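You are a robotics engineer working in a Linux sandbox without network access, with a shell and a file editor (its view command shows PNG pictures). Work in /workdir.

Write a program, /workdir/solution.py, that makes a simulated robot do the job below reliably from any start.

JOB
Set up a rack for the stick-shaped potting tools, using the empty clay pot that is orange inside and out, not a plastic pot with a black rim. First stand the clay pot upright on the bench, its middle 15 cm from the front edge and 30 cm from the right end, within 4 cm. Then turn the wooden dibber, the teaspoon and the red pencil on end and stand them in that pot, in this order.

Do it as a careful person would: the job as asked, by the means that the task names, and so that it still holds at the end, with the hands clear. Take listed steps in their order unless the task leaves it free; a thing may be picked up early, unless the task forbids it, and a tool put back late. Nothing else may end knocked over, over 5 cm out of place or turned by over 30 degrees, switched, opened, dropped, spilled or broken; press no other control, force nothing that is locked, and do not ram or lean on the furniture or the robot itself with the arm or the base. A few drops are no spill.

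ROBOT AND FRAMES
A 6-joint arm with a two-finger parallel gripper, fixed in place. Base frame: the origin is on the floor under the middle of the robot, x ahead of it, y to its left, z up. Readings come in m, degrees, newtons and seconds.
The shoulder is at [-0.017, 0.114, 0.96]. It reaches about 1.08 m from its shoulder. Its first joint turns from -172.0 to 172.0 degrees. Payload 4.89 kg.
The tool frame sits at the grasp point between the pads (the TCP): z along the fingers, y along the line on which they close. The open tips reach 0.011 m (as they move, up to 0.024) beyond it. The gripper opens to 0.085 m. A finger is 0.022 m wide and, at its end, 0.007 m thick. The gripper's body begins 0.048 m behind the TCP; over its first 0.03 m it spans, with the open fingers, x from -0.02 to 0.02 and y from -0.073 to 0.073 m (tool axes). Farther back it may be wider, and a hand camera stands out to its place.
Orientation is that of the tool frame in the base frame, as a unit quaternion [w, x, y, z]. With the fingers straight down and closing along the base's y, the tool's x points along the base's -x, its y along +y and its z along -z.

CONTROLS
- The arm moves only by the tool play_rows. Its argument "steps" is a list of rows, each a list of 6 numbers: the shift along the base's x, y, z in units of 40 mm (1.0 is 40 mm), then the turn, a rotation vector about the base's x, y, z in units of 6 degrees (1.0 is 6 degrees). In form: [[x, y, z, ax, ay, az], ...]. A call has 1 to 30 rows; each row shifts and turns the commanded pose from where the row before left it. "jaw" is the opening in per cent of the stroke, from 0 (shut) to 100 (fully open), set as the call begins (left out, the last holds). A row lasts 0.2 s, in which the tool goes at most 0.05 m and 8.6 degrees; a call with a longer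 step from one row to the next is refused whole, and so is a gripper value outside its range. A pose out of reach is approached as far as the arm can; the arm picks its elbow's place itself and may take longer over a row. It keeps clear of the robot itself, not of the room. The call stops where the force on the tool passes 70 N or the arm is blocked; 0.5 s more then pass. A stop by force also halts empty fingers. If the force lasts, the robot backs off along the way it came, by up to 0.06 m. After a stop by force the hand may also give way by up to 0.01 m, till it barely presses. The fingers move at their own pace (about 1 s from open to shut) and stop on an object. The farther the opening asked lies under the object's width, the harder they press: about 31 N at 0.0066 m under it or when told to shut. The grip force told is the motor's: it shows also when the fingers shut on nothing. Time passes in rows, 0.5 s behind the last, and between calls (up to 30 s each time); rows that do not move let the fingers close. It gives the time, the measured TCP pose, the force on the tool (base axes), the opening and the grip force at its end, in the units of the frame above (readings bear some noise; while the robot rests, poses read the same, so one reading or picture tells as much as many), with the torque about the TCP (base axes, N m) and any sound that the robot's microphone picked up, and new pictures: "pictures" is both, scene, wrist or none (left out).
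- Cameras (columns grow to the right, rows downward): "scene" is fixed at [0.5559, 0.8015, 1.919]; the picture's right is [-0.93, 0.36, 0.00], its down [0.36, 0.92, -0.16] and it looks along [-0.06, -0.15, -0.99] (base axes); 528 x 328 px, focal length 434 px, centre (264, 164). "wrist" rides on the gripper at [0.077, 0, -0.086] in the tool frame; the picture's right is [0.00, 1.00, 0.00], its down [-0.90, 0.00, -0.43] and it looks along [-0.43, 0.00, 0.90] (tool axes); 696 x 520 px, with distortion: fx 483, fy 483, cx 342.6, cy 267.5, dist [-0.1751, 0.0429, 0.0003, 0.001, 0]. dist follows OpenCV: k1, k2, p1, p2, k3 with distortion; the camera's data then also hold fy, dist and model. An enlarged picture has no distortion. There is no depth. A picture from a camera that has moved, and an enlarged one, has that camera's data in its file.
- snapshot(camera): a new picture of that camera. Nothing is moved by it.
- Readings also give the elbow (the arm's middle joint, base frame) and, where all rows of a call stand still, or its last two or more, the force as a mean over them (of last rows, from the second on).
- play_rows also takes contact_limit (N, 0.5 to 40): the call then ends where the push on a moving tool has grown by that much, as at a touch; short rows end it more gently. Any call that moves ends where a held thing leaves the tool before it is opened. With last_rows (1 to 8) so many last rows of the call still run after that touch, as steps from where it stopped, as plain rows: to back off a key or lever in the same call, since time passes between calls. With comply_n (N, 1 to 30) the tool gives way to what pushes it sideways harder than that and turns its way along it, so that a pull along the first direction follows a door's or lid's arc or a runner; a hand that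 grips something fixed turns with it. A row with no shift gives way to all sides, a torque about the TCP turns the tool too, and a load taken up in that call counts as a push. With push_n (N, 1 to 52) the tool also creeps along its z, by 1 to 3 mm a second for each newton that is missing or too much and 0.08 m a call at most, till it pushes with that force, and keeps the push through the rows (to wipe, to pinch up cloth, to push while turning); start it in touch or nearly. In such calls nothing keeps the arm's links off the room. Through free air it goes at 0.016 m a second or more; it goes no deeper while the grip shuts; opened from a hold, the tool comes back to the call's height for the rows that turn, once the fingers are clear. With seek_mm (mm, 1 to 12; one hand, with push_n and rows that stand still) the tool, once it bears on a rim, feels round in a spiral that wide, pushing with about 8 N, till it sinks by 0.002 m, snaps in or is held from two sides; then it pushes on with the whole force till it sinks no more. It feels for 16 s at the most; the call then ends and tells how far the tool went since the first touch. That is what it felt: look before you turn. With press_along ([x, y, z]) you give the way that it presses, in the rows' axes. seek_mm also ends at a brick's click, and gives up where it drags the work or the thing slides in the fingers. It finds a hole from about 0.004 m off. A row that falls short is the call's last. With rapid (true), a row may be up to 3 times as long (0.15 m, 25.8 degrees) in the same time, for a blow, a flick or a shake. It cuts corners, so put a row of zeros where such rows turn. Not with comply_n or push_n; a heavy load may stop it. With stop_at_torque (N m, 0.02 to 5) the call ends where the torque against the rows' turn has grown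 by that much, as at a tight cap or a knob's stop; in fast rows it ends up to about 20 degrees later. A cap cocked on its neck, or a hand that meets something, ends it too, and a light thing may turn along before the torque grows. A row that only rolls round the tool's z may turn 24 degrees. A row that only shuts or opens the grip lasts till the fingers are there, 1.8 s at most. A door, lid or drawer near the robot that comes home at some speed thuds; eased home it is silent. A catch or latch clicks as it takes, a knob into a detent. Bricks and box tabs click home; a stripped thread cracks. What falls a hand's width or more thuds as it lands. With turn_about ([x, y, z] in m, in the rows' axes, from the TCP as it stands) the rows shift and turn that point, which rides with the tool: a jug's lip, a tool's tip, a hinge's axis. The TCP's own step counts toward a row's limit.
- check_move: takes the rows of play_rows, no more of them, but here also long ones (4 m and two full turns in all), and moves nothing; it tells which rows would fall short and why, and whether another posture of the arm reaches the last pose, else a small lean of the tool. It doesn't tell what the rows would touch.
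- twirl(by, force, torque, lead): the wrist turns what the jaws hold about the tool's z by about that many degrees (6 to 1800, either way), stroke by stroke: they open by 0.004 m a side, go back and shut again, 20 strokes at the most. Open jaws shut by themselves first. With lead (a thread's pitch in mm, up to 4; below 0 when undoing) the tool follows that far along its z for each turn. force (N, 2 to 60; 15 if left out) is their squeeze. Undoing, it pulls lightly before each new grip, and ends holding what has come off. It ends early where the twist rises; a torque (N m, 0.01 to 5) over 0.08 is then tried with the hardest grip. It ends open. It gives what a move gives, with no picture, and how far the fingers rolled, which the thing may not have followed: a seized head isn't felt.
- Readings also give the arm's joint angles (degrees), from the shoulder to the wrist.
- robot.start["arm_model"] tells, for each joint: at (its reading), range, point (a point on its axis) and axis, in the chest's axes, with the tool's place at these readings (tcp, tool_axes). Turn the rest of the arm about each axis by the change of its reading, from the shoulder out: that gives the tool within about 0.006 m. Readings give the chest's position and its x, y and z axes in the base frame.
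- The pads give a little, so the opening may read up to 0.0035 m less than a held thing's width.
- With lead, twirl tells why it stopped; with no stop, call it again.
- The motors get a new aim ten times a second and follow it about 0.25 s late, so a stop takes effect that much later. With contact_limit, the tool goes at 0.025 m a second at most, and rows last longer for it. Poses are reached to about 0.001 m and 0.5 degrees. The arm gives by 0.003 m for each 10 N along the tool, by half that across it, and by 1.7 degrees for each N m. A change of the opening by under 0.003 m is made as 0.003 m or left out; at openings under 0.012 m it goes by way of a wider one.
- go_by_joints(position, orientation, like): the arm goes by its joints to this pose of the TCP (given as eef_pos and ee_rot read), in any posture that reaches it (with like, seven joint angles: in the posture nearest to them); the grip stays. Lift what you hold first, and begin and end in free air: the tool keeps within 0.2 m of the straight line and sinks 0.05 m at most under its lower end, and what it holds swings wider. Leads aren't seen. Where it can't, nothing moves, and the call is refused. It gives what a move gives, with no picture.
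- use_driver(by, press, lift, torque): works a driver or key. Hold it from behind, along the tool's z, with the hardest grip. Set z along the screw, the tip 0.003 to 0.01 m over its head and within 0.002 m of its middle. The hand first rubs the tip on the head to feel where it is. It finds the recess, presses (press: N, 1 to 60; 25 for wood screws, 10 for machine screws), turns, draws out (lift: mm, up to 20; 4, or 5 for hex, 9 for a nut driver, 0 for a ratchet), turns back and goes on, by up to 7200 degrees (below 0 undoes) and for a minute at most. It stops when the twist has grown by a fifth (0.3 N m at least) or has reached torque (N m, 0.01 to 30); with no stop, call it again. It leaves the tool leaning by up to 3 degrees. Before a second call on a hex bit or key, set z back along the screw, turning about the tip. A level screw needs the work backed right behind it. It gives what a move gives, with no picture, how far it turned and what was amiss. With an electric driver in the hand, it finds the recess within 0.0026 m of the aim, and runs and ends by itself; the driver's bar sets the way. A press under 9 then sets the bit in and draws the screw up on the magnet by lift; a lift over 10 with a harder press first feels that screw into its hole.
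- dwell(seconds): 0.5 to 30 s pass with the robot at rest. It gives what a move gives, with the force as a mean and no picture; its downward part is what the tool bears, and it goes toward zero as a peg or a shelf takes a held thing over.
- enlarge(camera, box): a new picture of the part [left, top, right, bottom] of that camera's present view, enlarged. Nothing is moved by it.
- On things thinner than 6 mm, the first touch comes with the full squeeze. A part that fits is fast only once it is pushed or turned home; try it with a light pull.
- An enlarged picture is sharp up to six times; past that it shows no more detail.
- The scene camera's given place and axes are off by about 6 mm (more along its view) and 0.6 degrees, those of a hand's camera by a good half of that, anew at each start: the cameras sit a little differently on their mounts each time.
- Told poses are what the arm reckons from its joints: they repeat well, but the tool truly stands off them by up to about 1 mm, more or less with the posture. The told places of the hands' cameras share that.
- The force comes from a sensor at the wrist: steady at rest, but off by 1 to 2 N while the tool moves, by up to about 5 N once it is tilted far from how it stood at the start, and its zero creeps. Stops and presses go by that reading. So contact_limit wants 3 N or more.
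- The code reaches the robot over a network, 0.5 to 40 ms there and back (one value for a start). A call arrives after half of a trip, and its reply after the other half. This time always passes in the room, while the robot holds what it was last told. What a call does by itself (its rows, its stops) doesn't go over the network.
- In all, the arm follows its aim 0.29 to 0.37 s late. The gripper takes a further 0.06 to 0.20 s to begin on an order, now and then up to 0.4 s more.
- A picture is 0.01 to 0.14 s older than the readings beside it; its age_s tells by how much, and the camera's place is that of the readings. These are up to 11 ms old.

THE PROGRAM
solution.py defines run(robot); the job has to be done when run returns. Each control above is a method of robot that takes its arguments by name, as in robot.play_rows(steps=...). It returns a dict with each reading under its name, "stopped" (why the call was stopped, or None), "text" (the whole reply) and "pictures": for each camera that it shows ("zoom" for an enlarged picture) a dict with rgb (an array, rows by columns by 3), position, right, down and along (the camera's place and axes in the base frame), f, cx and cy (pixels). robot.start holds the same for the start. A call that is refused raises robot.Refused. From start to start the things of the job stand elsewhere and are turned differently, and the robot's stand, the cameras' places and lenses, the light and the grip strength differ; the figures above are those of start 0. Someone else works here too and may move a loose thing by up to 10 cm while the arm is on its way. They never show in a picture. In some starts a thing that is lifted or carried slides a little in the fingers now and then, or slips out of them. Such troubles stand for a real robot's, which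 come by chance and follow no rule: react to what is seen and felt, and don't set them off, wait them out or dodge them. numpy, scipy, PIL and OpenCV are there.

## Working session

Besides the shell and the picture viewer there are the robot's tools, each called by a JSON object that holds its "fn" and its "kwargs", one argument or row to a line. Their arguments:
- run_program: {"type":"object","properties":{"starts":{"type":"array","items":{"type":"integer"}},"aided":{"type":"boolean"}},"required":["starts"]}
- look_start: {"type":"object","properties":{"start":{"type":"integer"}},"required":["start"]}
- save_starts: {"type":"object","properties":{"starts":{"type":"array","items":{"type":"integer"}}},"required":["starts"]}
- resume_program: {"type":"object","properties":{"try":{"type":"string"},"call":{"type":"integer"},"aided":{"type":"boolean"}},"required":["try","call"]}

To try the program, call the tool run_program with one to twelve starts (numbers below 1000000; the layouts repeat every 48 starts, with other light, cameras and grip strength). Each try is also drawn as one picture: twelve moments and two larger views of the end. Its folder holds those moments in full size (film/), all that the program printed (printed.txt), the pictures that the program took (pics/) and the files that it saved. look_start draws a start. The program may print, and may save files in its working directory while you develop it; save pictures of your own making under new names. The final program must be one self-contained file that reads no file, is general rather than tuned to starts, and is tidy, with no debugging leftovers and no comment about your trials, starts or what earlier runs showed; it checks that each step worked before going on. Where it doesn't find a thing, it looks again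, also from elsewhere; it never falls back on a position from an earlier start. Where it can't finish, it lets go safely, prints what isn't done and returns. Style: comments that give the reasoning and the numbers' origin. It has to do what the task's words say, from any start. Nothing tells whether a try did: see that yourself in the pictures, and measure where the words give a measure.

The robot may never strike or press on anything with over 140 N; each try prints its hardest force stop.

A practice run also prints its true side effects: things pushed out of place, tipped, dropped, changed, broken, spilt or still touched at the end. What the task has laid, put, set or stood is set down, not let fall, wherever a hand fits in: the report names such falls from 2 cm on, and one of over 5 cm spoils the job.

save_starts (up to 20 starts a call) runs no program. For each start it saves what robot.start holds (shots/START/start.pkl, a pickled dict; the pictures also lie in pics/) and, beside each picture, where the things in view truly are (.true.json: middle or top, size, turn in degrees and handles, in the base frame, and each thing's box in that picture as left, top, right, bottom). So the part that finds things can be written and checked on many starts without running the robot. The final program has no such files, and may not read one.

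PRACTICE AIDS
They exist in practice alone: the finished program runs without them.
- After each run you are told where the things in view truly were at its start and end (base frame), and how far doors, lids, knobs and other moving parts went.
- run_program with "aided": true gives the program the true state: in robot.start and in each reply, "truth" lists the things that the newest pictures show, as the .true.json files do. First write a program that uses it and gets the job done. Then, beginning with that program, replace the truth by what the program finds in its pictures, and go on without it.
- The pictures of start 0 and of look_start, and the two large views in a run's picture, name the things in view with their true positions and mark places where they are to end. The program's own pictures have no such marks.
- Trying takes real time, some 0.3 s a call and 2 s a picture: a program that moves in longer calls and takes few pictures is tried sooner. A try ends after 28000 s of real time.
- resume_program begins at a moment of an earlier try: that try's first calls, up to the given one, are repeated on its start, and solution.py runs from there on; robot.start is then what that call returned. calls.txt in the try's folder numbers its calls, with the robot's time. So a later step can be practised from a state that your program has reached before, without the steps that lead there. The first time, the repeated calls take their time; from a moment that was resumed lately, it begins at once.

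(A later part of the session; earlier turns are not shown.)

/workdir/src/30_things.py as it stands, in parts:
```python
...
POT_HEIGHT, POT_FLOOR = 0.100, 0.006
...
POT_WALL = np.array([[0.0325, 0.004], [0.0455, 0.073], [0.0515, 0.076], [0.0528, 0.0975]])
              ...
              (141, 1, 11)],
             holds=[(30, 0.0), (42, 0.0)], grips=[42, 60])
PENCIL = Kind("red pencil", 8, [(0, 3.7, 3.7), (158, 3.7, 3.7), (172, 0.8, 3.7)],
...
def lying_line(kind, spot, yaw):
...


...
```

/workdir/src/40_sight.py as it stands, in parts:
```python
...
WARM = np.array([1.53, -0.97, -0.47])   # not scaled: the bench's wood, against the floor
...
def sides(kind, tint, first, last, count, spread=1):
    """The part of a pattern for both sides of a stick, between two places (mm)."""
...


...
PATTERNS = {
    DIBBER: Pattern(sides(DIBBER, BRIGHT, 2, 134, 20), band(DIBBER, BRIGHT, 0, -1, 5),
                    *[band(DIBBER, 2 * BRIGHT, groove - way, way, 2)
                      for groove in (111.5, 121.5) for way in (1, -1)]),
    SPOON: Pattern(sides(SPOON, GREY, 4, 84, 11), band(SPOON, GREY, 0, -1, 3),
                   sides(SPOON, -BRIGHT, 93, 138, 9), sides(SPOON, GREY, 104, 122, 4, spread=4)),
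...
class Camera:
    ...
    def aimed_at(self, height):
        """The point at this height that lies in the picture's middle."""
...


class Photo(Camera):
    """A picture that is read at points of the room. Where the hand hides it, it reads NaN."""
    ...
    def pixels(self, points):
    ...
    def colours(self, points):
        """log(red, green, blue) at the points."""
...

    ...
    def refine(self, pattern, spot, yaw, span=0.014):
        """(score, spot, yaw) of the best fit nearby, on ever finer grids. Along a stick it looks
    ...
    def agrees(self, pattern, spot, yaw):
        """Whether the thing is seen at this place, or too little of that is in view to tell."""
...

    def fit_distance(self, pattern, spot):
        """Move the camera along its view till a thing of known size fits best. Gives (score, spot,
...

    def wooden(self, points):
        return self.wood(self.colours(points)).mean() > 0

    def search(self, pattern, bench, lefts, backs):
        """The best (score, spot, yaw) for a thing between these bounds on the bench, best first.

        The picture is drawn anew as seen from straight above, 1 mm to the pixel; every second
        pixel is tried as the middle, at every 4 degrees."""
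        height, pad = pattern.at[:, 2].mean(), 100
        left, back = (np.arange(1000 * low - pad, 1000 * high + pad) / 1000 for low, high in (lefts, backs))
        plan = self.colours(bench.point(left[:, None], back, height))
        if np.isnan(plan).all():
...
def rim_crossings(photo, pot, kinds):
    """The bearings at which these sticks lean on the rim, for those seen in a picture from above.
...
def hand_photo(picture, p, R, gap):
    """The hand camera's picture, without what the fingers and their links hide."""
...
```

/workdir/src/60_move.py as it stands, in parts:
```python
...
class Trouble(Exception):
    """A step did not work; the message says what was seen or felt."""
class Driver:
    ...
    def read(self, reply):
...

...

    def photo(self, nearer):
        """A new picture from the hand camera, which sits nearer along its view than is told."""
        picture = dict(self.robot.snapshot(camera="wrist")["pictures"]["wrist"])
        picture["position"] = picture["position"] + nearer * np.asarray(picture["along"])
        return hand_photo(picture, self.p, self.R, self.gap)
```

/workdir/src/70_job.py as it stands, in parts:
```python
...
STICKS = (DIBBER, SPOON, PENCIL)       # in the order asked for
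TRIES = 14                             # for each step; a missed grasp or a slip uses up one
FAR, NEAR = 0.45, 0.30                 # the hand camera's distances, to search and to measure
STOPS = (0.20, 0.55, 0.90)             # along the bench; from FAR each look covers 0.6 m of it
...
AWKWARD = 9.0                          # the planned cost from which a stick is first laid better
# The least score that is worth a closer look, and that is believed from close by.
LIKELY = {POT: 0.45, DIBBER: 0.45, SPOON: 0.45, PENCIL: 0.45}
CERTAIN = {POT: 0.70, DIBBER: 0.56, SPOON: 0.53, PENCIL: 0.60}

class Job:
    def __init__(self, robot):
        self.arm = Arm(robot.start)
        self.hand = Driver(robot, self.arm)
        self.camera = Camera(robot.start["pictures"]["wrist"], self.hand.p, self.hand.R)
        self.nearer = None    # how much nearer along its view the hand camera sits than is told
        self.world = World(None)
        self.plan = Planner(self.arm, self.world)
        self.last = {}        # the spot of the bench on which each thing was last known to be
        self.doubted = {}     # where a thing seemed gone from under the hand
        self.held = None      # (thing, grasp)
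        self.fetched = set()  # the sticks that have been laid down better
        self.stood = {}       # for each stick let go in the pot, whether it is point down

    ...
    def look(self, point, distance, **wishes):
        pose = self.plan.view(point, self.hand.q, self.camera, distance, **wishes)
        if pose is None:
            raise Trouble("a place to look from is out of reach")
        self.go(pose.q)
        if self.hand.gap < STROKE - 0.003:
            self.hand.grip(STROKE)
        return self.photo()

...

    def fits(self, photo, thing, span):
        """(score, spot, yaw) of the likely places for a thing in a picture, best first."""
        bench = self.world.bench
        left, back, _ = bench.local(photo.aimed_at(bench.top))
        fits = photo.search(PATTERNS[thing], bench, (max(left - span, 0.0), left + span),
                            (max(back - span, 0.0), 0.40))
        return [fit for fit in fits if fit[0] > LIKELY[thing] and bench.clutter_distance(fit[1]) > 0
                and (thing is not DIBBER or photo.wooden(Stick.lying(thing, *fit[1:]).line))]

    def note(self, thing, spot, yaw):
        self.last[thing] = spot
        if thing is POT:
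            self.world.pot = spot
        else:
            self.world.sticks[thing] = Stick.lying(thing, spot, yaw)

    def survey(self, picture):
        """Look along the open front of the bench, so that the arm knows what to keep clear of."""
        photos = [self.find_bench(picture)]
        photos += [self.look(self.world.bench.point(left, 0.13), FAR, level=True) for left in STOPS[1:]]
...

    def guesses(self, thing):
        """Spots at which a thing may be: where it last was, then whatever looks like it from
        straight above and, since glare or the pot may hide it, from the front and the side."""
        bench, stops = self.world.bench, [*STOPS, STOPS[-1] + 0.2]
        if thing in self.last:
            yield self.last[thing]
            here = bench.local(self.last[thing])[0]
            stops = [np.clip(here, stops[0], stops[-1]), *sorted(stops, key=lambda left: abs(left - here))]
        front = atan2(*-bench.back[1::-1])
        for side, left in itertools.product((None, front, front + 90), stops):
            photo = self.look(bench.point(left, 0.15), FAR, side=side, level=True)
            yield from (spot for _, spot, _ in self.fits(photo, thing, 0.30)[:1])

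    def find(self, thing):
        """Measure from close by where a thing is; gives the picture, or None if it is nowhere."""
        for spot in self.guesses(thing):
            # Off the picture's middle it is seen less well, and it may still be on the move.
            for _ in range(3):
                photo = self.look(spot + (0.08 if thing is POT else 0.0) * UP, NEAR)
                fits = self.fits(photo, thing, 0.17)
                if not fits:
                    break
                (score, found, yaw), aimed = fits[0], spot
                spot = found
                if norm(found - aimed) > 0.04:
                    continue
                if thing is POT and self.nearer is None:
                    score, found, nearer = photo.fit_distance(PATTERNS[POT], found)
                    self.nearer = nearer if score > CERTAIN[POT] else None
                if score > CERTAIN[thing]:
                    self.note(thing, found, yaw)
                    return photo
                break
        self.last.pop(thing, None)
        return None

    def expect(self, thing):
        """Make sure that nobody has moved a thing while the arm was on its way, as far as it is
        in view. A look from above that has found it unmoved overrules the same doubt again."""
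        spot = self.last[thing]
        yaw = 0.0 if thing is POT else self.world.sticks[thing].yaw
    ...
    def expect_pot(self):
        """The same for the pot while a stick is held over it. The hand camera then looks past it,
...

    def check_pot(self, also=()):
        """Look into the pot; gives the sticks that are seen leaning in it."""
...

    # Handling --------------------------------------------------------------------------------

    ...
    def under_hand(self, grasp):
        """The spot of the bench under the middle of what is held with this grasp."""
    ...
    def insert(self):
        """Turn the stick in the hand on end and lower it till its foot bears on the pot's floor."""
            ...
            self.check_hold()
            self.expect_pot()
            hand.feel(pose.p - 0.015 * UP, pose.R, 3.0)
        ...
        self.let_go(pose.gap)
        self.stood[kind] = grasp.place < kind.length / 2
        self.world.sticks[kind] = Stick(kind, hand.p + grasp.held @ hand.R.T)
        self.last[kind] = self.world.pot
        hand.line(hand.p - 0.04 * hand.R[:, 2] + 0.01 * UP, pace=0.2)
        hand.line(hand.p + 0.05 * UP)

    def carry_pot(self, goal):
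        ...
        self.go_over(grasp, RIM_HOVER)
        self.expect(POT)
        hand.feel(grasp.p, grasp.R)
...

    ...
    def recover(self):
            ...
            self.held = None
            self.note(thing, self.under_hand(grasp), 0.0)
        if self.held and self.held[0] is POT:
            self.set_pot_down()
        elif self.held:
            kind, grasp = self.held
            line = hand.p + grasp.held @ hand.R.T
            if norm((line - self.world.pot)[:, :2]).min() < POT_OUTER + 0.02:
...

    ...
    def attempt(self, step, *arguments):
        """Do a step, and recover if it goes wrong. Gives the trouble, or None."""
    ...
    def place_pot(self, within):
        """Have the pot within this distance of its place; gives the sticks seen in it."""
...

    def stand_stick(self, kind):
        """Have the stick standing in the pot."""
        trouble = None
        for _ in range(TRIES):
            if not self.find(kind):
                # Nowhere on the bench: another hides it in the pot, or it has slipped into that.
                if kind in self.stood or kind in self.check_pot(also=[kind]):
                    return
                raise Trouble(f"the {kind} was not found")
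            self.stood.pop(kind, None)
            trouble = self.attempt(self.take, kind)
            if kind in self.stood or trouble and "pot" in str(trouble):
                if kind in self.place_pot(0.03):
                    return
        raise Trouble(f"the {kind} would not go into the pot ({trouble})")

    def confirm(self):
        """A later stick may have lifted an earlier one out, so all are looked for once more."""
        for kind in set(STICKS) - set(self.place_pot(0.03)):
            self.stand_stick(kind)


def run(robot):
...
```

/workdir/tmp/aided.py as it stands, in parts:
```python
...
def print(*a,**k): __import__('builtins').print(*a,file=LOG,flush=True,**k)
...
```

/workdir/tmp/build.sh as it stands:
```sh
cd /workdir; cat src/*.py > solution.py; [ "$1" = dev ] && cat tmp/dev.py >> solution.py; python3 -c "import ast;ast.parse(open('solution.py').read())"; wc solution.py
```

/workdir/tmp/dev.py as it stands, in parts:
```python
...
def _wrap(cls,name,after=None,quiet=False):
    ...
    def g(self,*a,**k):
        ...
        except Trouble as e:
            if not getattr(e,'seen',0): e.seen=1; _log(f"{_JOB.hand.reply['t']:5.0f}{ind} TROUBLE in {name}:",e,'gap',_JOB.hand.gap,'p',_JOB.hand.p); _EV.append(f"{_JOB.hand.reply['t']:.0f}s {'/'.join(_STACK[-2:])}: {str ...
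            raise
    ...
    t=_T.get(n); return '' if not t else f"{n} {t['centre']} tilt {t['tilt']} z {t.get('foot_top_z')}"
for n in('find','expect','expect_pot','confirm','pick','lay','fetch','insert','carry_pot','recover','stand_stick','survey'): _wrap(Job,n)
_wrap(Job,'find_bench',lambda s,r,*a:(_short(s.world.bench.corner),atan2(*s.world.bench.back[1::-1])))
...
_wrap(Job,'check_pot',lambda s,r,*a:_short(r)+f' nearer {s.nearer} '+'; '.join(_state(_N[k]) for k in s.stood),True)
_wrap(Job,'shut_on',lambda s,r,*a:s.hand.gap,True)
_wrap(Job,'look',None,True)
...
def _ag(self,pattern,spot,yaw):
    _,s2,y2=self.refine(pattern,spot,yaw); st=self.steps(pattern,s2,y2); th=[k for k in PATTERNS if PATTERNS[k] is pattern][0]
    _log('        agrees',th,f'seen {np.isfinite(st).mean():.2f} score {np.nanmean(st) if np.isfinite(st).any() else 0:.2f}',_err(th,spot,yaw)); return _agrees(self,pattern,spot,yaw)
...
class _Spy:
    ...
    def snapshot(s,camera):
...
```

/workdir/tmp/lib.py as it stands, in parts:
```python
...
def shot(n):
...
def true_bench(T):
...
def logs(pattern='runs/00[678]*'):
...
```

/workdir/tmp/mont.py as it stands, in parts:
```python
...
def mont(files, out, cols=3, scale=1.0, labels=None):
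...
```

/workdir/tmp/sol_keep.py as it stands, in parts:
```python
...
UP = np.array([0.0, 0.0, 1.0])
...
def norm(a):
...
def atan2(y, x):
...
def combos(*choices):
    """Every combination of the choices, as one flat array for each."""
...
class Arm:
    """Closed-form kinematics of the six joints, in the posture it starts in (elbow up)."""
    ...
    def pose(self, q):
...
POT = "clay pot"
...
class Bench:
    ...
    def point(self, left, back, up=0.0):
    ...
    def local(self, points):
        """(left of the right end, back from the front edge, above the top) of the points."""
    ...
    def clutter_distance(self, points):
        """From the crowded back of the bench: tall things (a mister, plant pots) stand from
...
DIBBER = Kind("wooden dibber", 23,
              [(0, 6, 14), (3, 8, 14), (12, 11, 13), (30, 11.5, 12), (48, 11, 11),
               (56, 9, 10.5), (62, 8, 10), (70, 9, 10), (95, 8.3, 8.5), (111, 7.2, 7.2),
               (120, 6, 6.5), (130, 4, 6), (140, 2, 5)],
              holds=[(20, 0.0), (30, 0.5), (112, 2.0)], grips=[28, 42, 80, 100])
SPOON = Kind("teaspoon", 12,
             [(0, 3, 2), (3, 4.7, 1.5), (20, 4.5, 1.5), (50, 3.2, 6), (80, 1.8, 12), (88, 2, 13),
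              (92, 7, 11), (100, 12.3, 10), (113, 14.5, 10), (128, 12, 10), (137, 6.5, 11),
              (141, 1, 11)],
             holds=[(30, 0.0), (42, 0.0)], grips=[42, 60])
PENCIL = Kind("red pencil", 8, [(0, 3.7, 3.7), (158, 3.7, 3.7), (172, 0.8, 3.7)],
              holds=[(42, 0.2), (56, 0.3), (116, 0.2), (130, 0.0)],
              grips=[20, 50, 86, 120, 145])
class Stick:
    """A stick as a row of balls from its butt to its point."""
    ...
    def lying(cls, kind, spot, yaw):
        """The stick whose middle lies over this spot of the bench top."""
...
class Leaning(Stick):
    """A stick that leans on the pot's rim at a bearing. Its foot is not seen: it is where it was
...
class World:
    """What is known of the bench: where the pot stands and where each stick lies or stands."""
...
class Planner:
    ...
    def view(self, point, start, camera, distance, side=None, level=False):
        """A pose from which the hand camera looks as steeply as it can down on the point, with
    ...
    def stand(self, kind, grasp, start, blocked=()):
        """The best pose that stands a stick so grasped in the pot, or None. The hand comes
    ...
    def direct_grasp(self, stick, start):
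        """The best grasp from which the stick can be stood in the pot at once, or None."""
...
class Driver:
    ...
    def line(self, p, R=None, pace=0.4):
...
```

View /workdir/runs/012_start20/film.png

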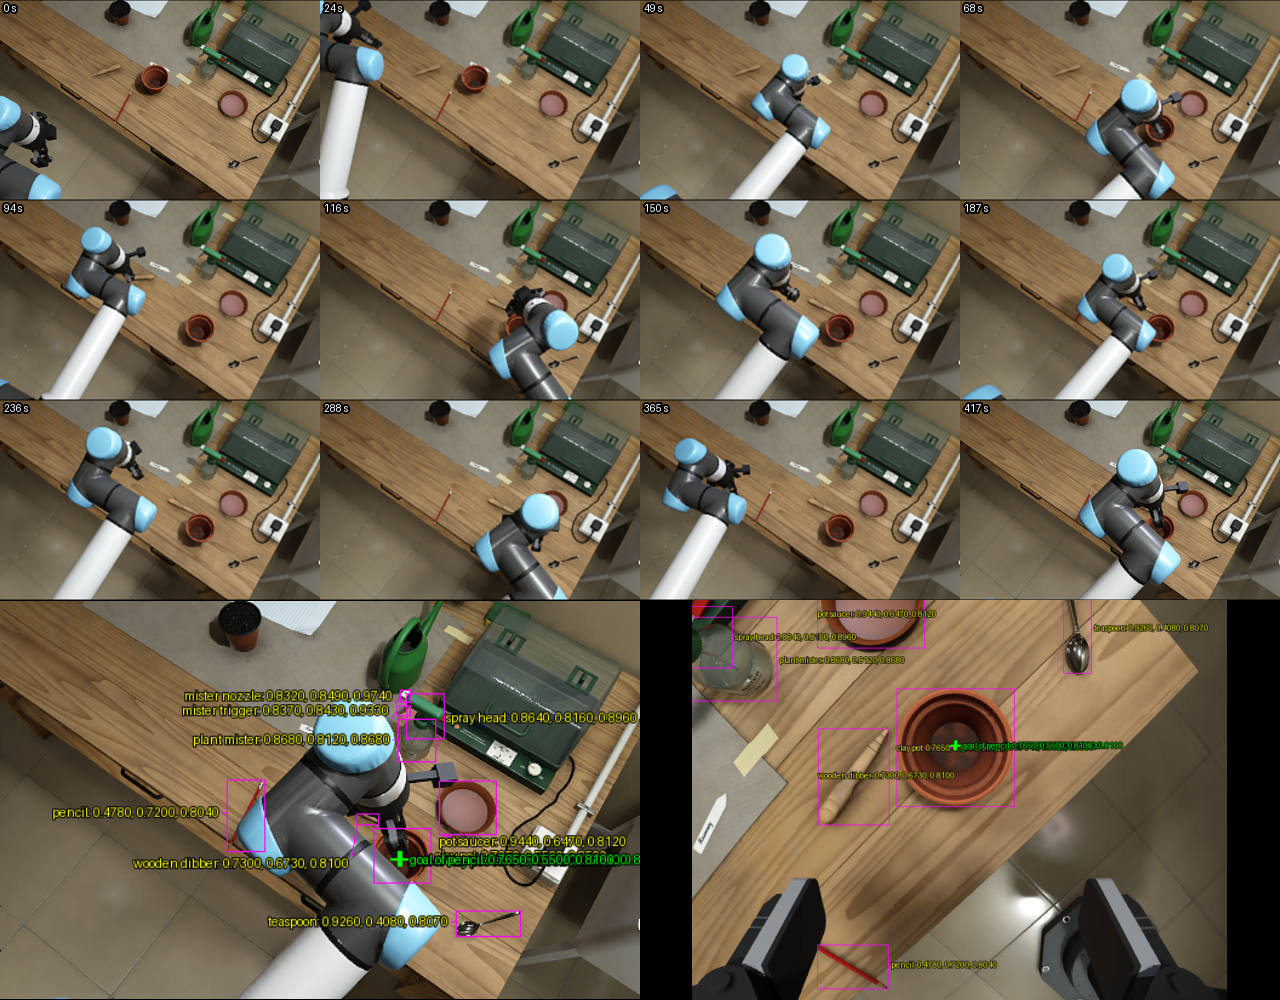

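```bash
cd /workdir && sed -n '/stand_stick wooden/,/stand_stick teas/p' runs/012_start7/log.txt | cut -c1-190 | grep -v "expect\|fits wooden dibber $\|direct"; echo; sed -n '/stand_stick red/,$p' runs/012_start28/log.txt | cut -c1-250 | grep -v "expect\|pencil $\|spoon $\|direct" | head -30; grep -h -A3 "pick teaspoon" runs/012_start{3,8}/log.txt | cut -c1-150 | grep -v expect; grep -h -A2 "stand <" runs/01[02]*/log.txt | grep feel | awk '{print $3,$6,$8}' | tr '\n' ';'
```

```text
   55stand_stick wooden dibber
   55  find wooden dibber
   59     ->fits wooden dibber 0.84e(2,0,1)
   59  pick wooden dibber <cost=4.579 place=0.112 tilt=-30.0 skew=0.0 q=[57, 63, 47, 119, 61, -72]>
        agrees wooden dibber seen 1.00 score 0.46 e(2,0,1)
   70     ->feel True [0.0, 0.0, 0.007] gap 0.0421
   72     ->shut_on 0.0152
   74  insert
   74     ->stand <cost=2.066 bearing=300.0 q=[36, 55, 52, 100, 141, -81]> room 0.0113
   86     TROUBLE in feel: stopped in row 23: the held thing left the tool; the commanded pose is now the measured one gap 0.0 p [0.7448 0.4254 0.9593]
   86  recover
   89  find wooden dibber
   97     ->fits wooden dibber 0.50e(36,26,14) 0.50e(36,26,14)
  111     ->fits wooden dibber 0.46e(33,140,122)
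  130     ->fits wooden dibber 0.45e(-299,282,-155)
  143     ->fits wooden dibber 0.48e(30,23,13) 0.46e(19,16,-169)
  152     ->fits wooden dibber 0.51e(39,48,25) 0.51e(39,48,25) 0.48e(-2,18,20)
  162     ->fits wooden dibber 0.56e(43,-15,-18) 0.54e(15,-14,167)
  192     ->fits wooden dibber 0.45e(34,140,123) 0.45e(34,140,122)
  198     ->fits wooden dibber 0.47e(36,137,122)
  219    find clay pot
  224       ->fits clay pot 0.95e(1,-2) 0.95e(1,-2) 0.90e(2,-0)
  224   ->check_pot {'wooden dibber': '20.0000'} nearer 0.0050116974060808355 wooden dibber [0.762, 0.454, 0.873] tilt 86 z [0.804, 0.943]
  224stand_stick teaspoon

  270stand_stick red pencil
  270  find red pencil
  273     ->fits red pencil 0.98e(2,1,-0) 0.71e(-20,7,-1)
  273  pick red pencil <cost=3.563 place=0.13 tilt=-20.0 skew=0.0 q=[64, 68, 30, 95, 70, -101]>
        agrees red pencil seen 1.00 score 0.95 e(2,1,-0)
  284     ->feel True [0.0, 0.0, 0.007] gap 0.0361
  286     ->shut_on 0.0076
  288  insert
  288     ->stand <cost=3.286 bearing=255.0 q=[45, 57, 46, 89, 145, -64]> room 0.0112
  304     ->feel True [0.0, -0.001, 0.019] gap 0.0076
  310    find clay pot
  314       ->fits clay pot 0.93e(3,-3) 0.93e(3,-3)
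  314   ->check_pot {'wooden dibber': '308.0000', 'red pencil': '268.0000'} nearer 0.010131527852544633 wooden dibber [0.712, 0.524, 0.876] tilt 79 z [0.805, 0.948]; teaspoon [0.723, 0.563, 0.875] tilt 99 z [0.804, 0.947]; pencil [0.69, 0.508, 0.89] 
  314confirm
  314    find clay pot
  316       ->fits clay pot 0.92e(2,-3) 0.92e(2,-3)
  316   ->check_pot {'wooden dibber': '310.0000', 'red pencil': '270.0000'} nearer 0.010131527852544633 wooden dibber [0.712, 0.524, 0.876] tilt 79 z [0.805, 0.948]; teaspoon [0.723, 0.563, 0.875] tilt 99 z [0.804, 0.947]; pencil [0.69, 0.508, 0.89] 
  316  stand_stick teaspoon
  316    find teaspoon
cpu 30.248444598
  112  pick teaspoon <cost=7.163 place=0.03 tilt=10.0 skew=0.0 q=[11, 42, 79, 118, 81, -111]>
        agrees teaspoon seen 1.00 score 0.71 e(1,2,1)
  122     ->feel True [0.0, 0.0, 0.007] gap 0.0368
--
  134  pick teaspoon <cost=5.871 place=0.03 tilt=20.0 skew=0.0 q=[9, 46, 72, 108, 72, -119]>
        agrees teaspoon seen 0.98 score 0.67 e(0,5,-0)
  144     ->feel True [0.0, 0.0, 0.006] gap 0.0364
--
   97  pick teaspoon <cost=6.383 place=0.03 tilt=20.0 skew=0.0 q=[10, 34, 103, 155, 80, -29]>
        agrees teaspoon seen 1.00 score 0.84 e(-5,2,1)
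  108     ->feel True [-0.0, -0.0, 0.007] gap 0.0368
--
  121  pick teaspoon <cost=6.359 place=0.03 tilt=20.0 skew=0.0 q=[8, 35, 102, 153, 78, -34]>
        agrees teaspoon seen 0.94 score 0.83 e(-4,-2,1)
  132     ->feel True [0.0, 0.0, 0.007] gap 0.0364
True 0.006] 0.0167;True 0.011] 0.0084;True 0.015] 0.0076;True 0.014] 0.0229;True 0.016] 0.0088;True 0.013] 0.0075;True 0.02] 0.0227;True 0.015] 0.0085;True 0.017] 0.0075;True 0.015] 0.0156;True 0.014] 0.0085;True 0.016] 0.0076;True 0.019] 0.0152;True 0.02] 0.0151;True 0.012] 0.0084;True 0.015] 0.0067;True 0.02] 0.0148;in in 14:;True 0.014] 0.0228;True 0.011] 0.0088;True 0.019] 0.0065;True 0.017] 0.0229;True 0.014] 0.0084;True 0.019] 0.0064;True 0.017] 0.0228;True 0.016] 0.0084;True 0.018] 0.0064;True 0.022] 0.0231;True 0.004] 0.0082;True 0.021] 0.0075;True 0.019] 0.0151;True 0.014] 0.0025;True 0.019] 0.0076;True 0.01] 0.0228;True 0.012] 0.0084;True 0.017] 0.0072;True 0.014] 0.0229;True 0.01] 0.0084;True 0.015] 0.0068;True 0.019] 0.0154;True 0.014] 0.0029;True 0.024] 0.0077;in in 23:;True 0.01] 0.0086;True 0.093] 0.0062;True 0.02] 0.0062;True 0.015] 0.0232;True 0.019] 0.0088;True 0.016] 0.0064;
```

```bash
cd /workdir && cat > tmp/t16.py <<'E'
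import sys; sys.path.insert(0,'tmp')
from lib import *
ims=[];tags=[]
last={}
for l in logs(sys.argv[1]):
    if 'find clay pot' in l['tag']: last[l['id'].split(':')[0]]=l
for k,l in last.items():
    pic=dict(l['pic']); pic['position']=pic['position']+(l['nearer'] or 0)*np.asarray(pic['along'])
    ph=hand_photo(pic,l['p'],l['R'],l['gap']); pot=l['last']['clay pot']; pot=ph.refine(PATTERNS[POT],pot,0.)[1]
    g=np.arange(-.09,.09,.0008); X,Y=np.meshgrid(g,-g)
    px=ph.pixels(pot+np.stack([X,Y,0*X+.1],-1)).astype(np.float32)
    ims.append(cv2.remap(pic['rgb'],px,None,cv2.INTER_LINEAR)[...,::-1].copy()); f=rim_crossings(ph,pot,[DIBBER,SPOON,PENCIL])
    tags.append(k[4:]+' '+' '.join(f'{str(a).split()[-1][:3]}{int(b)}' for a,b in f.items()))
mont(ims,'tmp/a.png',6,1.0,tags)
E
python3 tmp/t16.py 'runs/01[02]*'; grep -n "play_rows\|snap" runs/012_start25/calls.txt | sed -n 26,40p | tr '\n' ';'; grep -A4 " insert" runs/012_start25/log.txt | head -5 | cut -c1-120
```

```text
26:26 63.3 s snapshot;27:27 67.3 s play_rows;28:28 69.9 s play_rows;29:29 69.9 s snapshot;30:30 73.4 s play_rows;31:31 74.7 s play_rows;32:32 76.2 s play_rows;33:33 78.1 s play_rows;34:34 84.8 s play_rows;35:35 84.8 s snapshot;36:36 91.5 s play_rows;37:37 92.6 s play_rows;38:38 94.1 s play_rows;39:39 96.6 s play_rows;40:40 98.5 s play_rows;   78  insert
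   78     ->stand <cost=1.596 bearing=120.0 q=[21, 52, 49, 95, 55, -101]> room 0.0115
   85    expect_pot
   93     ->feel True [0.0, -0.001, 0.022] gap 0.0231
   98    find clay pot
```

View /workdir/tmp/a.png

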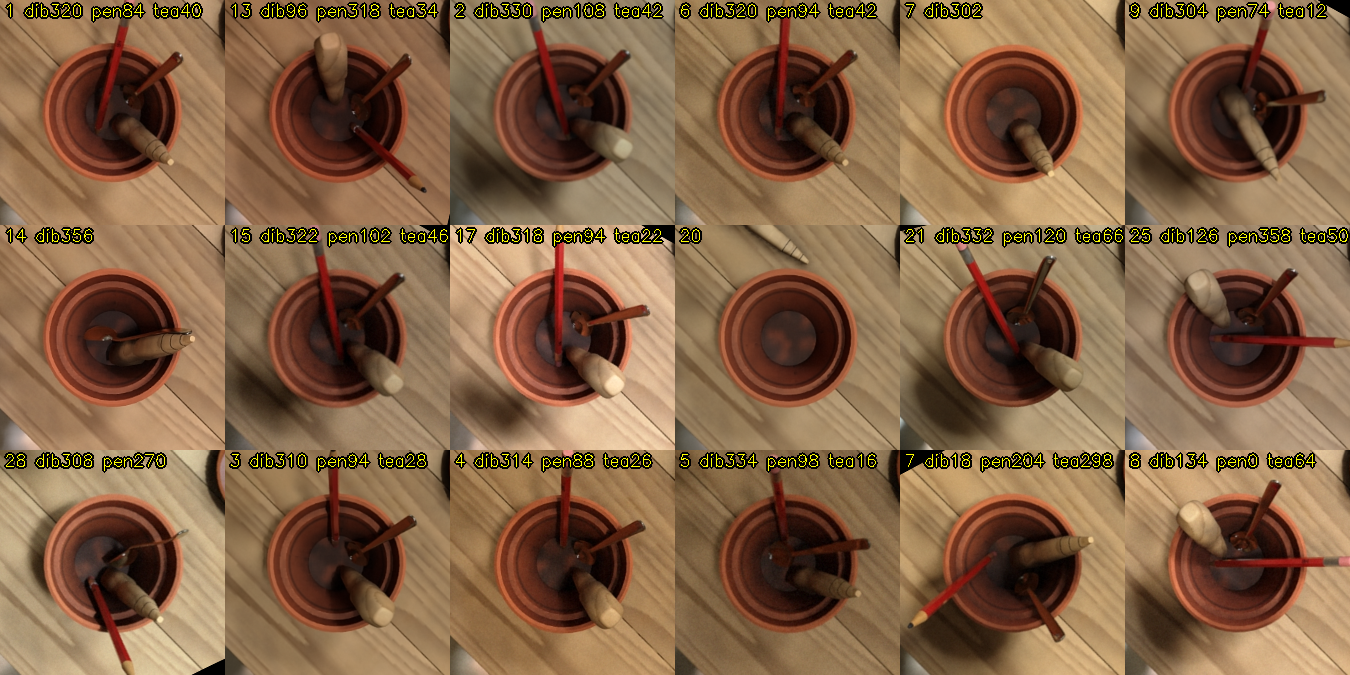

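```bash
cd /workdir && cat > solution.py <<'E'
def run(robot):
    r=robot.play_rows(steps=[[0,0,-0.05/0.04/5,0,0,0]]*5); print(r['eef_pos'])
    robot.play_rows(steps=[[0]*6],jaw=50)
    robot.dwell(seconds=1)
    robot.play_rows(steps=[[0,0,.5,0,0,0]]*5)
E
```

```text
(no output)
```

{"fn": "resume_program", "kwargs": {
  "try": "012_start25",
  "call": 35
}}

```text
start 25: the program ran to its end; ended at 91 s after 4 calls; force stops 0; side effects: none; picture: runs/013_start25/film.png
truly, at the start (base frame, m): clay pot middle [0.527, 0.712, 0.85], turned -115.0 degrees; potting bench top [0.29, 0.926, 0.8], turned -45.0 degrees; wooden dibber middle [0.318, 0.917, 0.81], turned -4.0 degrees; teaspoon middle [0.836, 0.274, 0.807], turned 78.0 degrees; pencil middle [0.413, 0.812, 0.804], turned -130.0 degrees
truly, at the end (base frame, m): clay pot middle [0.725, 0.515, 0.85], turned -112.0 degrees; potting bench top [0.29, 0.926, 0.8], turned -45.0 degrees; wooden dibber middle [0.711, 0.541, 0.875], turned -63.0 degrees; teaspoon middle [0.836, 0.274, 0.807], turned 78.0 degrees; pencil middle [0.413, 0.812, 0.804], turned -130.0 degrees; spray head middle [0.828, 0.781, 0.896], turned -45.0 degrees; mister nozzle middle [0.796, 0.813, 0.974], turned to 90.0 degrees (shut 0.0, open 90.0); mister trigger middle [0.801, 0.808, 0.933], turned to -0.0 degrees (shut 0.0, open 20.0); plant mister middle [0.833, 0.777, 0.868], turned -45.0 degrees; pot saucer middle [0.908, 0.612, 0.812], turned -45.0 degrees; cloth drawer middle [0.708, 0.595, 0.689], slid to 0.0 (shut 0.0, open 0.3); plant label middle [0.632, 0.846, 0.804], turned -35.0 degrees; propagator switch middle [0.907, 0.824, 0.834], turned to -12.0 degrees (shut -12.0, open 12.0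)
truly, parts that move: mister nozzle turns from 0 (shut) to 90 (open) degrees: 90 at the start, 90 to 90 on the way, 90 at the end; mister trigger turns from 0 (shut) to 20 (open) degrees: -0 at the start, -0 to -0 on the way, -0 at the end; cloth drawer slides from 0 (shut) to 300 (open) mm: 0 at the start, 0 to 0 on the way, 0 at the end; label drawer slides from 0 (shut) to 300 (open) mm: 0 at the start, 0 to 0 on the way, 0 at the end; thermostat dial turns from -90 (shut) to 90 (open) degrees: -90 at the start, -90 to -90 on the way, -90 at the end; propagator switch turns from -12 (shut) to 12 (open) degrees: -12 at the start, -12 to -12 on the way, -12 at the end
[0.7046, 0.5434, 1.0114]
```

```bash
cd /workdir && cat > tmp/t17.py <<'E'
import sys; sys.path.insert(0,'tmp')
from lib import *
import multiprocessing as mp
L=[l for l in logs(sys.argv[1]) if l['pic']['rgb'].shape[1]>600 and 'expect' not in l['tag']]
def one(l):
    pic=dict(l['pic']); pic['position']=pic['position']+(l['nearer'] or 0)*np.asarray(pic['along'])
    ph=hand_photo(pic,l['p'],l['R'],l['gap']); b=true_bench(l['truth']); t=l['truth'].get('wooden dibber')
    le,bk,_=b.local(ph.aimed_at(.8)); sp=.3 if ph.position[2]>1.2 else .17
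    f=ph.search(PATTERNS[DIBBER],b,(max(le-sp,0),le+sp),(max(bk-sp,0),.4)); out=[]
    ref=np.nanmedian(ph.colours(b.point(*combos(np.arange(0.01,1.4,.01),np.arange(.01,.25,.01)))),axis=0)
    for s,spot,yaw in f:
        if s<.45 or b.clutter_distance(spot)<0: continue
        st=Stick.lying(DIBBER,spot,yaw); c=np.nanmean(ph.colours(st.line[2:-2]),axis=0)-ref
        d=norm((spot-t['centre'])[:2]) if t else 1
        kind='T' if d<.02 and t['centre'][2]<.83 else 'near' if d<.13 else 'F'
        out.append((kind,l['id'],round(float(s),2),round(float(c@WARM),2),round(float(c.mean()),2),bool(ph.wooden(st.line)),np.round(b.local(spot)[:2],2).tolist(),round(ph.position[2]-.8,2),round(float(ph.colours(st.line[2:-2]).mean(-1).std()),2)))
    return out
with mp.Pool(4) as P: R=[x for o in P.map(one,L) for x in o]
pickle.dump(R,open('tmp/t17.pkl','wb'))
T=[r for r in R if r[0]=='T']; print('true n',len(T),'warm',np.percentile([r[3] for r in T],[0,2,50,98,100]),'bright',np.percentile([r[4] for r in T],[0,2,50,98,100]),'rejected',sum(not r[5] for r in T))
for r in sorted([r for r in R if r[0]!='T'],key=lambda r:-r[2])[:30]: print(r)
E
nproc; time python3 tmp/t17.py 'runs/01[02]*' 2>&1 | grep -v Warn; cat tmp/t13.py
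```

```text
2
true n 169 warm [-0.16   -0.1    -0.06    0.1176  0.28  ] bright [-0.42   -0.1756  0.15    0.28    0.35  ] rejected 45
('near', '010/9:17', 0.61, 0.08, -0.48, True, [0.29, 0.15], np.float64(0.38), 0.54)
('near', '010/9:18', 0.6, 0.08, -0.47, True, [0.29, 0.15], np.float64(0.38), 0.54)
('near', '010/13:7', 0.57, -0.05, 0.04, True, [0.89, 0.25], np.float64(0.44), 0.16)
('near', '010/13:7', 0.57, -0.05, 0.04, True, [0.89, 0.25], np.float64(0.44), 0.15)
('near', '010/13:2', 0.56, -0.01, 0.07, True, [0.92, 0.14], np.float64(0.45), 0.05)
('near', '010/9:9', 0.56, 0.07, -0.32, True, [0.29, 0.15], np.float64(0.38), 0.55)
('near', '010/9:13', 0.56, 0.07, -0.45, True, [0.29, 0.15], np.float64(0.38), 0.54)
('F', '012/28:16', 0.56, -0.38, 0.25, False, [0.39, -0.0], np.float64(0.29), 0.19)
('near', '012/28:22', 0.56, 0.42, -1.18, True, [0.26, 0.16], np.float64(0.41), 0.54)
('near', '010/9:13', 0.55, -0.03, -0.06, True, [0.26, 0.14], np.float64(0.38), 0.2)
('near', '010/9:18', 0.55, 0.0, -0.11, True, [0.26, 0.14], np.float64(0.38), 0.23)
('near', '012/14:18', 0.55, -0.01, -0.34, True, [0.18, 0.14], np.float64(0.29), 0.28)
('near', '012/7:22', 0.55, 0.32, -0.77, True, [0.25, 0.19], np.float64(0.43), 0.4)
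('near', '010/13:6', 0.54, -0.01, 0.02, True, [0.93, 0.14], np.float64(0.3), 0.06)
('near', '010/13:7', 0.54, -0.04, -0.0, True, [0.9, 0.25], np.float64(0.44), 0.18)
('near', '010/7:26', 0.54, -0.03, 0.04, True, [0.18, 0.13], np.float64(0.3), 0.08)
('near', '010/9:9', 0.54, -0.03, 0.08, True, [0.26, 0.14], np.float64(0.38), 0.19)
('near', '010/9:17', 0.54, -0.0, -0.11, True, [0.26, 0.14], np.float64(0.38), 0.23)
('F', '012/8:16', 0.54, -0.38, 0.5, False, [0.6, -0.0], np.float64(0.3), nan)
('near', '010/13:2', 0.53, -0.04, 0.05, True, [0.9, 0.26], np.float64(0.45), 0.16)
('near', '010/13:2', 0.53, -0.04, 0.05, True, [0.9, 0.26], np.float64(0.45), 0.17)
('F', '010/13:26', 0.53, -0.13, 0.28, False, [0.36, 0.3], np.float64(0.38), 0.03)
('F', '012/14:42', 0.53, -0.1, 0.25, False, [0.36, 0.3], np.float64(0.37), 0.03)
('F', '012/14:42', 0.53, -0.1, 0.25, False, [0.36, 0.3], np.float64(0.37), 0.03)
('F', '012/28:16', 0.53, -0.38, 0.23, False, [0.39, -0.0], np.float64(0.29), 0.18)
('near', '012/3:14', 0.53, -0.02, 0.04, True, [0.18, 0.13], np.float64(0.3), 0.08)
('F', '012/3:20', 0.53, 0.04, -0.24, True, [0.9, 0.14], np.float64(0.3), 0.18)
('F', '012/4:22', 0.53, -0.13, 0.28, False, [0.36, 0.3], np.float64(0.38), 0.03)
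('near', '012/7:22', 0.53, 0.41, -0.85, True, [0.26, 0.18], np.float64(0.43), 0.41)
('F', '012/8:10', 0.53, -0.02, -0.03, True, [0.18, 0.13], np.float64(0.29), 0.08)
from lib import *
rng=np.random.default_rng(0)
for n in range(0,32,2):
    s,T=shot(n); arm=Arm(s); w=World(true_bench(T)); P=Planner(arm,w); w.pot=w.bench.point(.3,.15); q=Driver(None,arm).q if 0 else np.array([40,50,60,120,90,0.])
    out=f'{n}'
    for k in (DIBBER,SPOON,PENCIL):
        t0=time.time()
        st=Stick.lying(k,w.bench.point(0.12 if k is SPOON else 0.6,0.13),rng.choice([-1,1])*0+atan2(*(w.bench.point(0.12 if k is SPOON else 0.6,0.13))[1::-1])+rng.uniform(-30,30)); w.sticks[k]=st
        g=P.direct_grasp(st,q)
        if g is None: out+=' | none'; del w.sticks[k]; continue
        p=P.stand(k,g,g.q)
        out+=f' | {1000*g.place:.0f} t{g.tilt:.0f} c{g.cost:.1f} b{p.bearing:.0f} rel{wrap(p.bearing-atan2(*p.R[1::-1,2])):.0f} ln{np.degrees(np.arccos(p.up[2])):.0f} f{1000*norm((p.foot-w.pot)[:2]):.0f} rm{1000*p.room:.0f} {time.time()-t0:.0f}s'
        w.sticks[k]=Leaning(k,w.pot,p.bearing+(rng.uniform(-60,60) if n%4 else 0),g.place<k.length/2)
    print(out)
real	1m27.839s
user	2m49.579s
sys	0m2.708s
```

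```bash
cd /workdir && python3 - <<'E'
import pickle,numpy as np
R=pickle.load(open('tmp/t17.pkl','rb'))
best={}
for r in R:
    if r[0]=='T' and r[2]>best.get(r[1],(0,0,0))[2]: best[r[1]]=r
near=sorted([(r[2],r[1],r[6]) for r in best.values() if r[7]<.34]); print(len(near),near[:10])
far=sorted([r[2] for r in best.values() if r[7]>.34]); print(len(far),far[:14])
print(sorted([(r[3],r[2],r[1]) for r in R if r[0]=='F'])[:200:12])
print(sorted([(r[2],r[3],r[6]) for r in R if r[0]=='F' and r[3]<-.22],reverse=True)[:8])
E
grep -h "fits teaspoon" runs/01[02]*/log.txt | awk '{print $4}' | sort | uniq | head -40 | tr '\n' ' '
cat > tmp/t13b.py <<'E'
import sys; sys.path.insert(0,'tmp')
from lib import *
for place in (.030,.036,.042):
  SPOON.holds=[(place,0)]; rng=np.random.default_rng(0); out=[]
  for n in range(0,32,4):
    s,T=shot(n); arm=Arm(s); w=World(true_bench(T)); P=Planner(arm,w); w.pot=w.bench.point(.3,.15); q=np.array([40,50,60,120,90,0.])
    w.sticks[DIBBER]=Leaning(DIBBER,w.pot,rng.choice([310,120,0]),True)
    st=Stick.lying(SPOON,w.bench.point(.12,.13),atan2(*(w.bench.point(.12,0.13))[1::-1])+rng.uniform(-30,30)); w.sticks[SPOON]=st
    g=P.direct_grasp(st,q)
    if g is None: out.append('none'); continue
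    p=P.stand(SPOON,g,g.q); out.append(f't{g.tilt:.0f} c{g.cost:.1f} ln{np.degrees(np.arccos(p.up[2])):.0f} rm{1000*p.room:.0f}')
  print(place,' | '.join(out))
E
python3 tmp/t13b.py
```

```text
43 [(0.66, '012/15:6', [0.9, 0.07]), (0.66, '012/3:10', [0.7, 0.03]), (0.67, '010/13:6', [0.87, 0.25]), (0.7, '012/17:9', [0.73, 0.15]), (0.7, '012/20:12', [0.65, 0.21]), (0.71, '012/17:8', [0.73, 0.15]), (0.71, '012/20:26', [0.41, 0.21]), (0.71, '012/20:52', [0.41, 0.21]), (0.72, '012/20:13', [0.65, 0.21]), (0.72, '012/20:28', [0.41, 0.21])]
46 [0.46, 0.47, 0.49, 0.49, 0.59, 0.6, 0.61, 0.61, 0.62, 0.62, 0.62, 0.63, 0.64, 0.67]
[(-0.45, 0.46, '012/14:39'), (-0.42, 0.51, '012/5:16'), (-0.36, 0.47, '010/9:18'), (-0.16, 0.49, '012/17:12'), (-0.14, 0.46, '010/13:26'), (-0.14, 0.52, '012/4:17'), (-0.13, 0.46, '012/4:22'), (-0.13, 0.5, '012/28:36'), (-0.13, 0.52, '012/4:21'), (-0.12, 0.5, '010/7:65'), (-0.11, 0.46, '012/14:9'), (-0.11, 0.49, '012/21:8'), (-0.1, 0.46, '012/28:29'), (-0.1, 0.51, '010/13:18'), (-0.1, 0.53, '012/14:42'), (-0.09, 0.51, '012/25:19'), (-0.08, 0.47, '010/7:38')]
[(0.56, -0.38, [0.39, -0.0]), (0.54, -0.38, [0.6, -0.0]), (0.53, -0.38, [0.39, -0.0]), (0.51, -0.42, [0.79, 0.0]), (0.51, -0.42, [0.79, 0.0]), (0.5, -0.24, [0.36, 0.3]), (0.49, -0.24, [0.36, 0.3]), (0.49, -0.26, [0.36, 0.3])]
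 0.45e(-26,-44,-49) 0.51e(56,2,6) 0.53e(56,0,9) 0.57e(-2,-0,3) 0.58e(4,-4,0) 0.60e(-1,-1,1) 0.60e(-5,2,2) 0.61e(2,6,1) 0.63e(-3,1,2) 0.64e(4,-1,2) 0.65e(-4,2,1) 0.65e(1,2,0) 0.65e(6,-1,0) 0.66e(0,-1,-3) 0.66e(1,11,1) 0.67e(-2,1,-0) 0.67e(3,-1,2) 0.68e(-0,-1,-2) 0.68e(-1,-1,-0) 0.68e(-1,4,0) 0.68e(-5,2,1) 0.68e(2,5,2) 0.69e(-3,1,-0) 0.69e(1,-2,-1) 0.69e(1,-2,-2) 0.69e(1,2,-2) 0.70e(-1,-4,0) 0.70e(1,-2,1) 0.70e(2,0,0) 0.71e(-1,2,0) 0.71e(-2,-3,3) 0.71e(-4,2,2) 0.71e(0,0,1) 0.71e(1,-2,-1) 0.72e(-1,-3,-1) 0.73e(-1,-0,1) 0.73e(0,-1,-1) 0.73e(1,-1,-1) 0.73e(1,-1,1) 0.03 t30 c5.2 ln12 rm6 | t20 c5.9 ln12 rm5 | t20 c6.0 ln12 rm5 | t20 c6.3 ln9 rm9 | t20 c6.0 ln12 rm5 | t20 c5.9 ln12 rm5 | t20 c6.0 ln12 rm5 | t20 c5.9 ln12 rm5
0.036 t30 c5.7 ln8 rm8 | t20 c6.4 ln12 rm4 | t20 c6.5 ln12 rm4 | t20 c6.8 ln13 rm4 | t20 c6.4 ln12 rm4 | t20 c6.3 ln12 rm4 | t20 c6.5 ln12 rm4 | t20 c6.4 ln12 rm4
0.042 t30 c6.6 ln9 rm7 | t20 c8.3 ln9 rm3 | t20 c7.9 ln9 rm5 | t20 c7.9 ln9 rm5 | t20 c8.3 ln9 rm3 | t20 c8.3 ln9 rm3 | t20 c8.4 ln9 rm3 | t20 c8.3 ln9 rm3
```

```bash
cd /workdir && python3 - <<'E'
s=open('src/30_things.py').read()
s=s.replace("holds=[(30, 0.0), (42, 0.0)], grips=[42, 60])","holds=[(36, 0.0), (42, 0.0)], grips=[42, 60])")
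open('src/30_things.py','w').write(s)

s=open('src/40_sight.py').read()
a=s.index('    def wooden(self, points):'); b=s.index('    def search(')
s=s[:a]+'''    def wooden(self, points, bench):
        """Whether the points are nearly as warm as the bench's open front. The dibber is within
        0.15 of it; the lit front edge and white things, as pale and narrow, are 0.35 cooler."""
        front = self.colours(bench.point(*combos(np.arange(0.01, 1.4, 0.01), np.arange(0.01, 0.25, 0.01))))
        return np.nanmean(self.colours(points) @ WARM) > np.nanmedian(front @ WARM) - 0.22

'''+s[b:]
open('src/40_sight.py','w').write(s)

s=open('src/70_job.py').read()
s=s.replace("DIBBER: 0.56, SPOON: 0.53","DIBBER: 0.60, SPOON: 0.53")
a=s.index('    def fits(self, photo, thing, span):'); b=s.index('    def note(')
s=s[:a]+'''    def fits(self, photo, thing, span):
        """(score, spot, yaw) of the likely places for a thing in a picture, best first."""
        bench, pot = self.world.bench, self.world.pot

        def possible(spot, yaw):
            if thing is POT:
                return True
            line = lying_line(thing, spot, yaw)
            return ((pot is None or norm((line - pot)[:, :2]).min() > POT_WALL[0, 0])
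                    and (thing is not DIBBER or photo.wooden(line, bench)))

        left, back, _ = bench.local(photo.aimed_at(bench.top))
        fits = photo.search(PATTERNS[thing], bench, (max(left - span, 0.0), left + span),
                            (max(back - span, 0.0), 0.40))
        return [(score, spot, yaw) for score, spot, yaw in fits
                if score > LIKELY and bench.clutter_distance(spot) > 0 and possible(spot, yaw)]

'''+s[b:]
s=s.replace('''# The least score that is worth a closer look, and that is believed from close by.
LIKELY = {POT: 0.45, DIBBER: 0.45, SPOON: 0.45, PENCIL: 0.45}
''','''# The least score that is worth a closer look, and that is believed from close by.
LIKELY = 0.45
''')
a=s.index('    def guesses(self, thing):'); b=s.index('    def check_pot(')
s=s[:a]+'''    def guesses(self, thing):
        """Spots at which a thing may be, each with the side to look from: where it last was, then
        whatever looks like it from above and, since glare or the pot may hide it, from two sides.
        A stick that was let go in the pot can only have fallen near that."""
        bench, stops = self.world.bench, [*STOPS, STOPS[-1] + 0.2]
        if thing in self.stood:
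            stops = [bench.local(self.world.pot)[0]]
        elif thing in self.last:
            yield self.last[thing], None
            here = np.clip(bench.local(self.last[thing])[0], stops[0], stops[-1])
            stops = [here, *sorted(stops, key=lambda left: abs(left - here))]
        front = atan2(*-bench.back[1::-1])
        for side, left in itertools.product((None, front + 45, front - 45), stops):
            photo = self.look(bench.point(left, 0.15), FAR, side=side, level=True)
            for _, spot, _ in self.fits(photo, thing, 0.30)[:1]:
                yield spot, side

    def find(self, thing):
        """Measure from close by where a thing is; gives the picture, or None if it is nowhere."""
        for spot, side in self.guesses(thing):
            # Off the picture's middle it is seen less well, and it may still be on the move.
            for _ in range(3):
                photo = self.look(spot + (0.08 if thing is POT else 0.0) * UP, NEAR, side=side)
                fits = self.fits(photo, thing, 0.17)
                if not fits:
                    break
                aimed, (score, spot, yaw) = spot, fits[0]
                if norm(spot - aimed) > 0.04:
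                    continue
                if thing is POT and self.nearer is None:
                    score, spot, nearer = photo.fit_distance(PATTERNS[POT], spot)
                    self.nearer = nearer if score > CERTAIN[POT] else None
                if score > CERTAIN[thing]:
                    self.note(thing, spot, yaw)
                    return photo
                break
        self.last.pop(thing, None)
        return None

    def expect(self, thing):
        """Make sure that nobody has moved a thing while the arm was on its way, as far as it is
        in view. A look from above that has found it unmoved overrules the same doubt again."""
        spot = self.last[thing]
        if thing in self.doubted and norm(self.doubted.pop(thing) - spot) < 0.006:
            return
        if self.held:
            # With a stick on end the hand camera looks past the pot. The fixed camera tells its
            # place to about 0.02 m, unless the arm hides it.
            photo = Photo(self.hand.picture("scene"))
            around = [(at - 0.12, at + 0.12) for at in self.world.bench.local(spot)[:2]]
            moved = any(score > 0.52 and norm(seen - spot) > 0.04 for score, seen, _
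                        in photo.search(PATTERNS[thing], self.world.bench, *around)[:1])
        else:
            yaw = 0.0 if thing is POT else self.world.sticks[thing].yaw
            moved = not self.photo().agrees(PATTERNS[thing], spot, yaw)
        if moved:
            self.doubted[thing] = spot
            raise Trouble(f"the {thing} is not where it was")

'''+s[b:]
a=s.index('    def check_pot('); b=s.index('    # Handling')
s=s[:a]+'''    def check_pot(self):
        """Look into the pot; gives the sticks that are seen leaning in it."""
        photo = self.find(POT)
        if photo is None:
            raise Trouble("the clay pot was not found")
        seen = rim_crossings(photo, self.world.pot, self.stood)
        for kind, (bearing, point_down) in self.stood.items():
            self.note_in_pot(kind, seen.get(kind, bearing), point_down)
        return seen

'''+s[b:]
s=s.replace('''    def survey(self, picture):''','''    def note_in_pot(self, kind, bearing, point_down):
        self.stood[kind] = bearing, point_down
        self.world.sticks[kind] = Leaning(kind, self.world.pot, bearing, point_down)

    def survey(self, picture):''')
s=s.replace("self.stood = {}       # for each stick let go in the pot, whether it is point down","self.stood = {}       # for each stick let go in the pot: (bearing of its lean, point down)")
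s=s.replace('''        self.last[thing] = spot
        if thing is POT:''','''        self.last[thing] = spot
        self.stood.pop(thing, None)
        if thing is POT:''')
s=s.replace("self.expect_pot()","self.expect(POT)")
s=s.replace('''        self.stood[kind] = grasp.place < kind.length / 2
        self.world.sticks[kind] = Stick(kind, hand.p + grasp.held @ hand.R.T)
        self.last[kind] = self.world.pot
''','''        self.note_in_pot(kind, pose.bearing, grasp.place < kind.length / 2)
''')
s=s.replace('''            self.note(thing, self.under_hand(grasp), 0.0)
''','''            self.note(thing, self.under_hand(grasp), 0.0)
            off = hand.p - self.world.pot
            if thing is not POT and off[2] > POT_HEIGHT - 0.01 and norm(off[:2]) < 0.12:
                # It may have fallen in; the next look at the pot or beside it tells.
                self.note_in_pot(thing, atan2(off[1], off[0]), grasp.place < thing.length / 2)
''')
a=s.index('    def stand_stick(self, kind):'); b=s.index('def run(robot):')
s=s[:a]+'''    def stand_stick(self, kind):
        """Have the stick standing in the pot."""
        trouble = None
        for _ in range(TRIES):
            if not self.find(kind):
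                if kind in self.stood:   # not beside the pot: in it, edge on or behind another
                    return
                raise Trouble(f"the {kind} was not found")
            trouble = self.attempt(self.take, kind)
            if (kind in self.stood or POT in self.doubted) and kind in self.place_pot(0.03):
                return
        raise Trouble(f"the {kind} would not go into the pot ({trouble})")

    def confirm(self):
        """A later stick may have lifted an earlier one out, so all are looked for once more."""
        seen = self.place_pot(0.03)
        for kind in STICKS:
            if kind not in seen:
                self.stand_stick(kind)


'''+s[b:]
s=s.replace('''            if pose is None:
                raise Trouble(f"there is no room for the {kind} in the pot")''','''            if pose is None:
                self.doubted[POT] = self.world.pot
                raise Trouble(f"there is no room for the {kind} in the pot")''')
open('src/70_job.py','w').write(s)

s=open('src/60_move.py').read()
s=s.replace('''    def photo(self, nearer):''','''    def picture(self, camera):
        return dict(self.robot.snapshot(camera=camera)["pictures"][camera])

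    def photo(self, nearer):''').replace('''picture = dict(self.robot.snapshot(camera="wrist")["pictures"]["wrist"])''','picture = self.picture("wrist")')
open('src/60_move.py','w').write(s)

s=open('tmp/dev.py').read()
s=s.replace("'expect_pot',","")
s=s.replace("_wrap(Job,'shut_on',lambda s,r,*a:s.hand.gap,True)","_wrap(Job,'shut_on',None,True)\n_wrap(Driver,'grip',lambda s,r,g:f'{s.gap}' if g==0 else '',True)")
s=s.replace("_,s2,y2=self.refine(pattern,spot,yaw)","_,s2,y2=self.refine(pattern,spot,yaw,.008)")
s=s.replace("{str(e)[:60]}","{str(e).replace('the held thing left the tool; the commanded pose is now the measured one','SLIP')[:40]}")
open('tmp/dev.py','w').write(s)
E
sh tmp/build.sh dev
```

```text
 1432  8869 72892 solution.py
```

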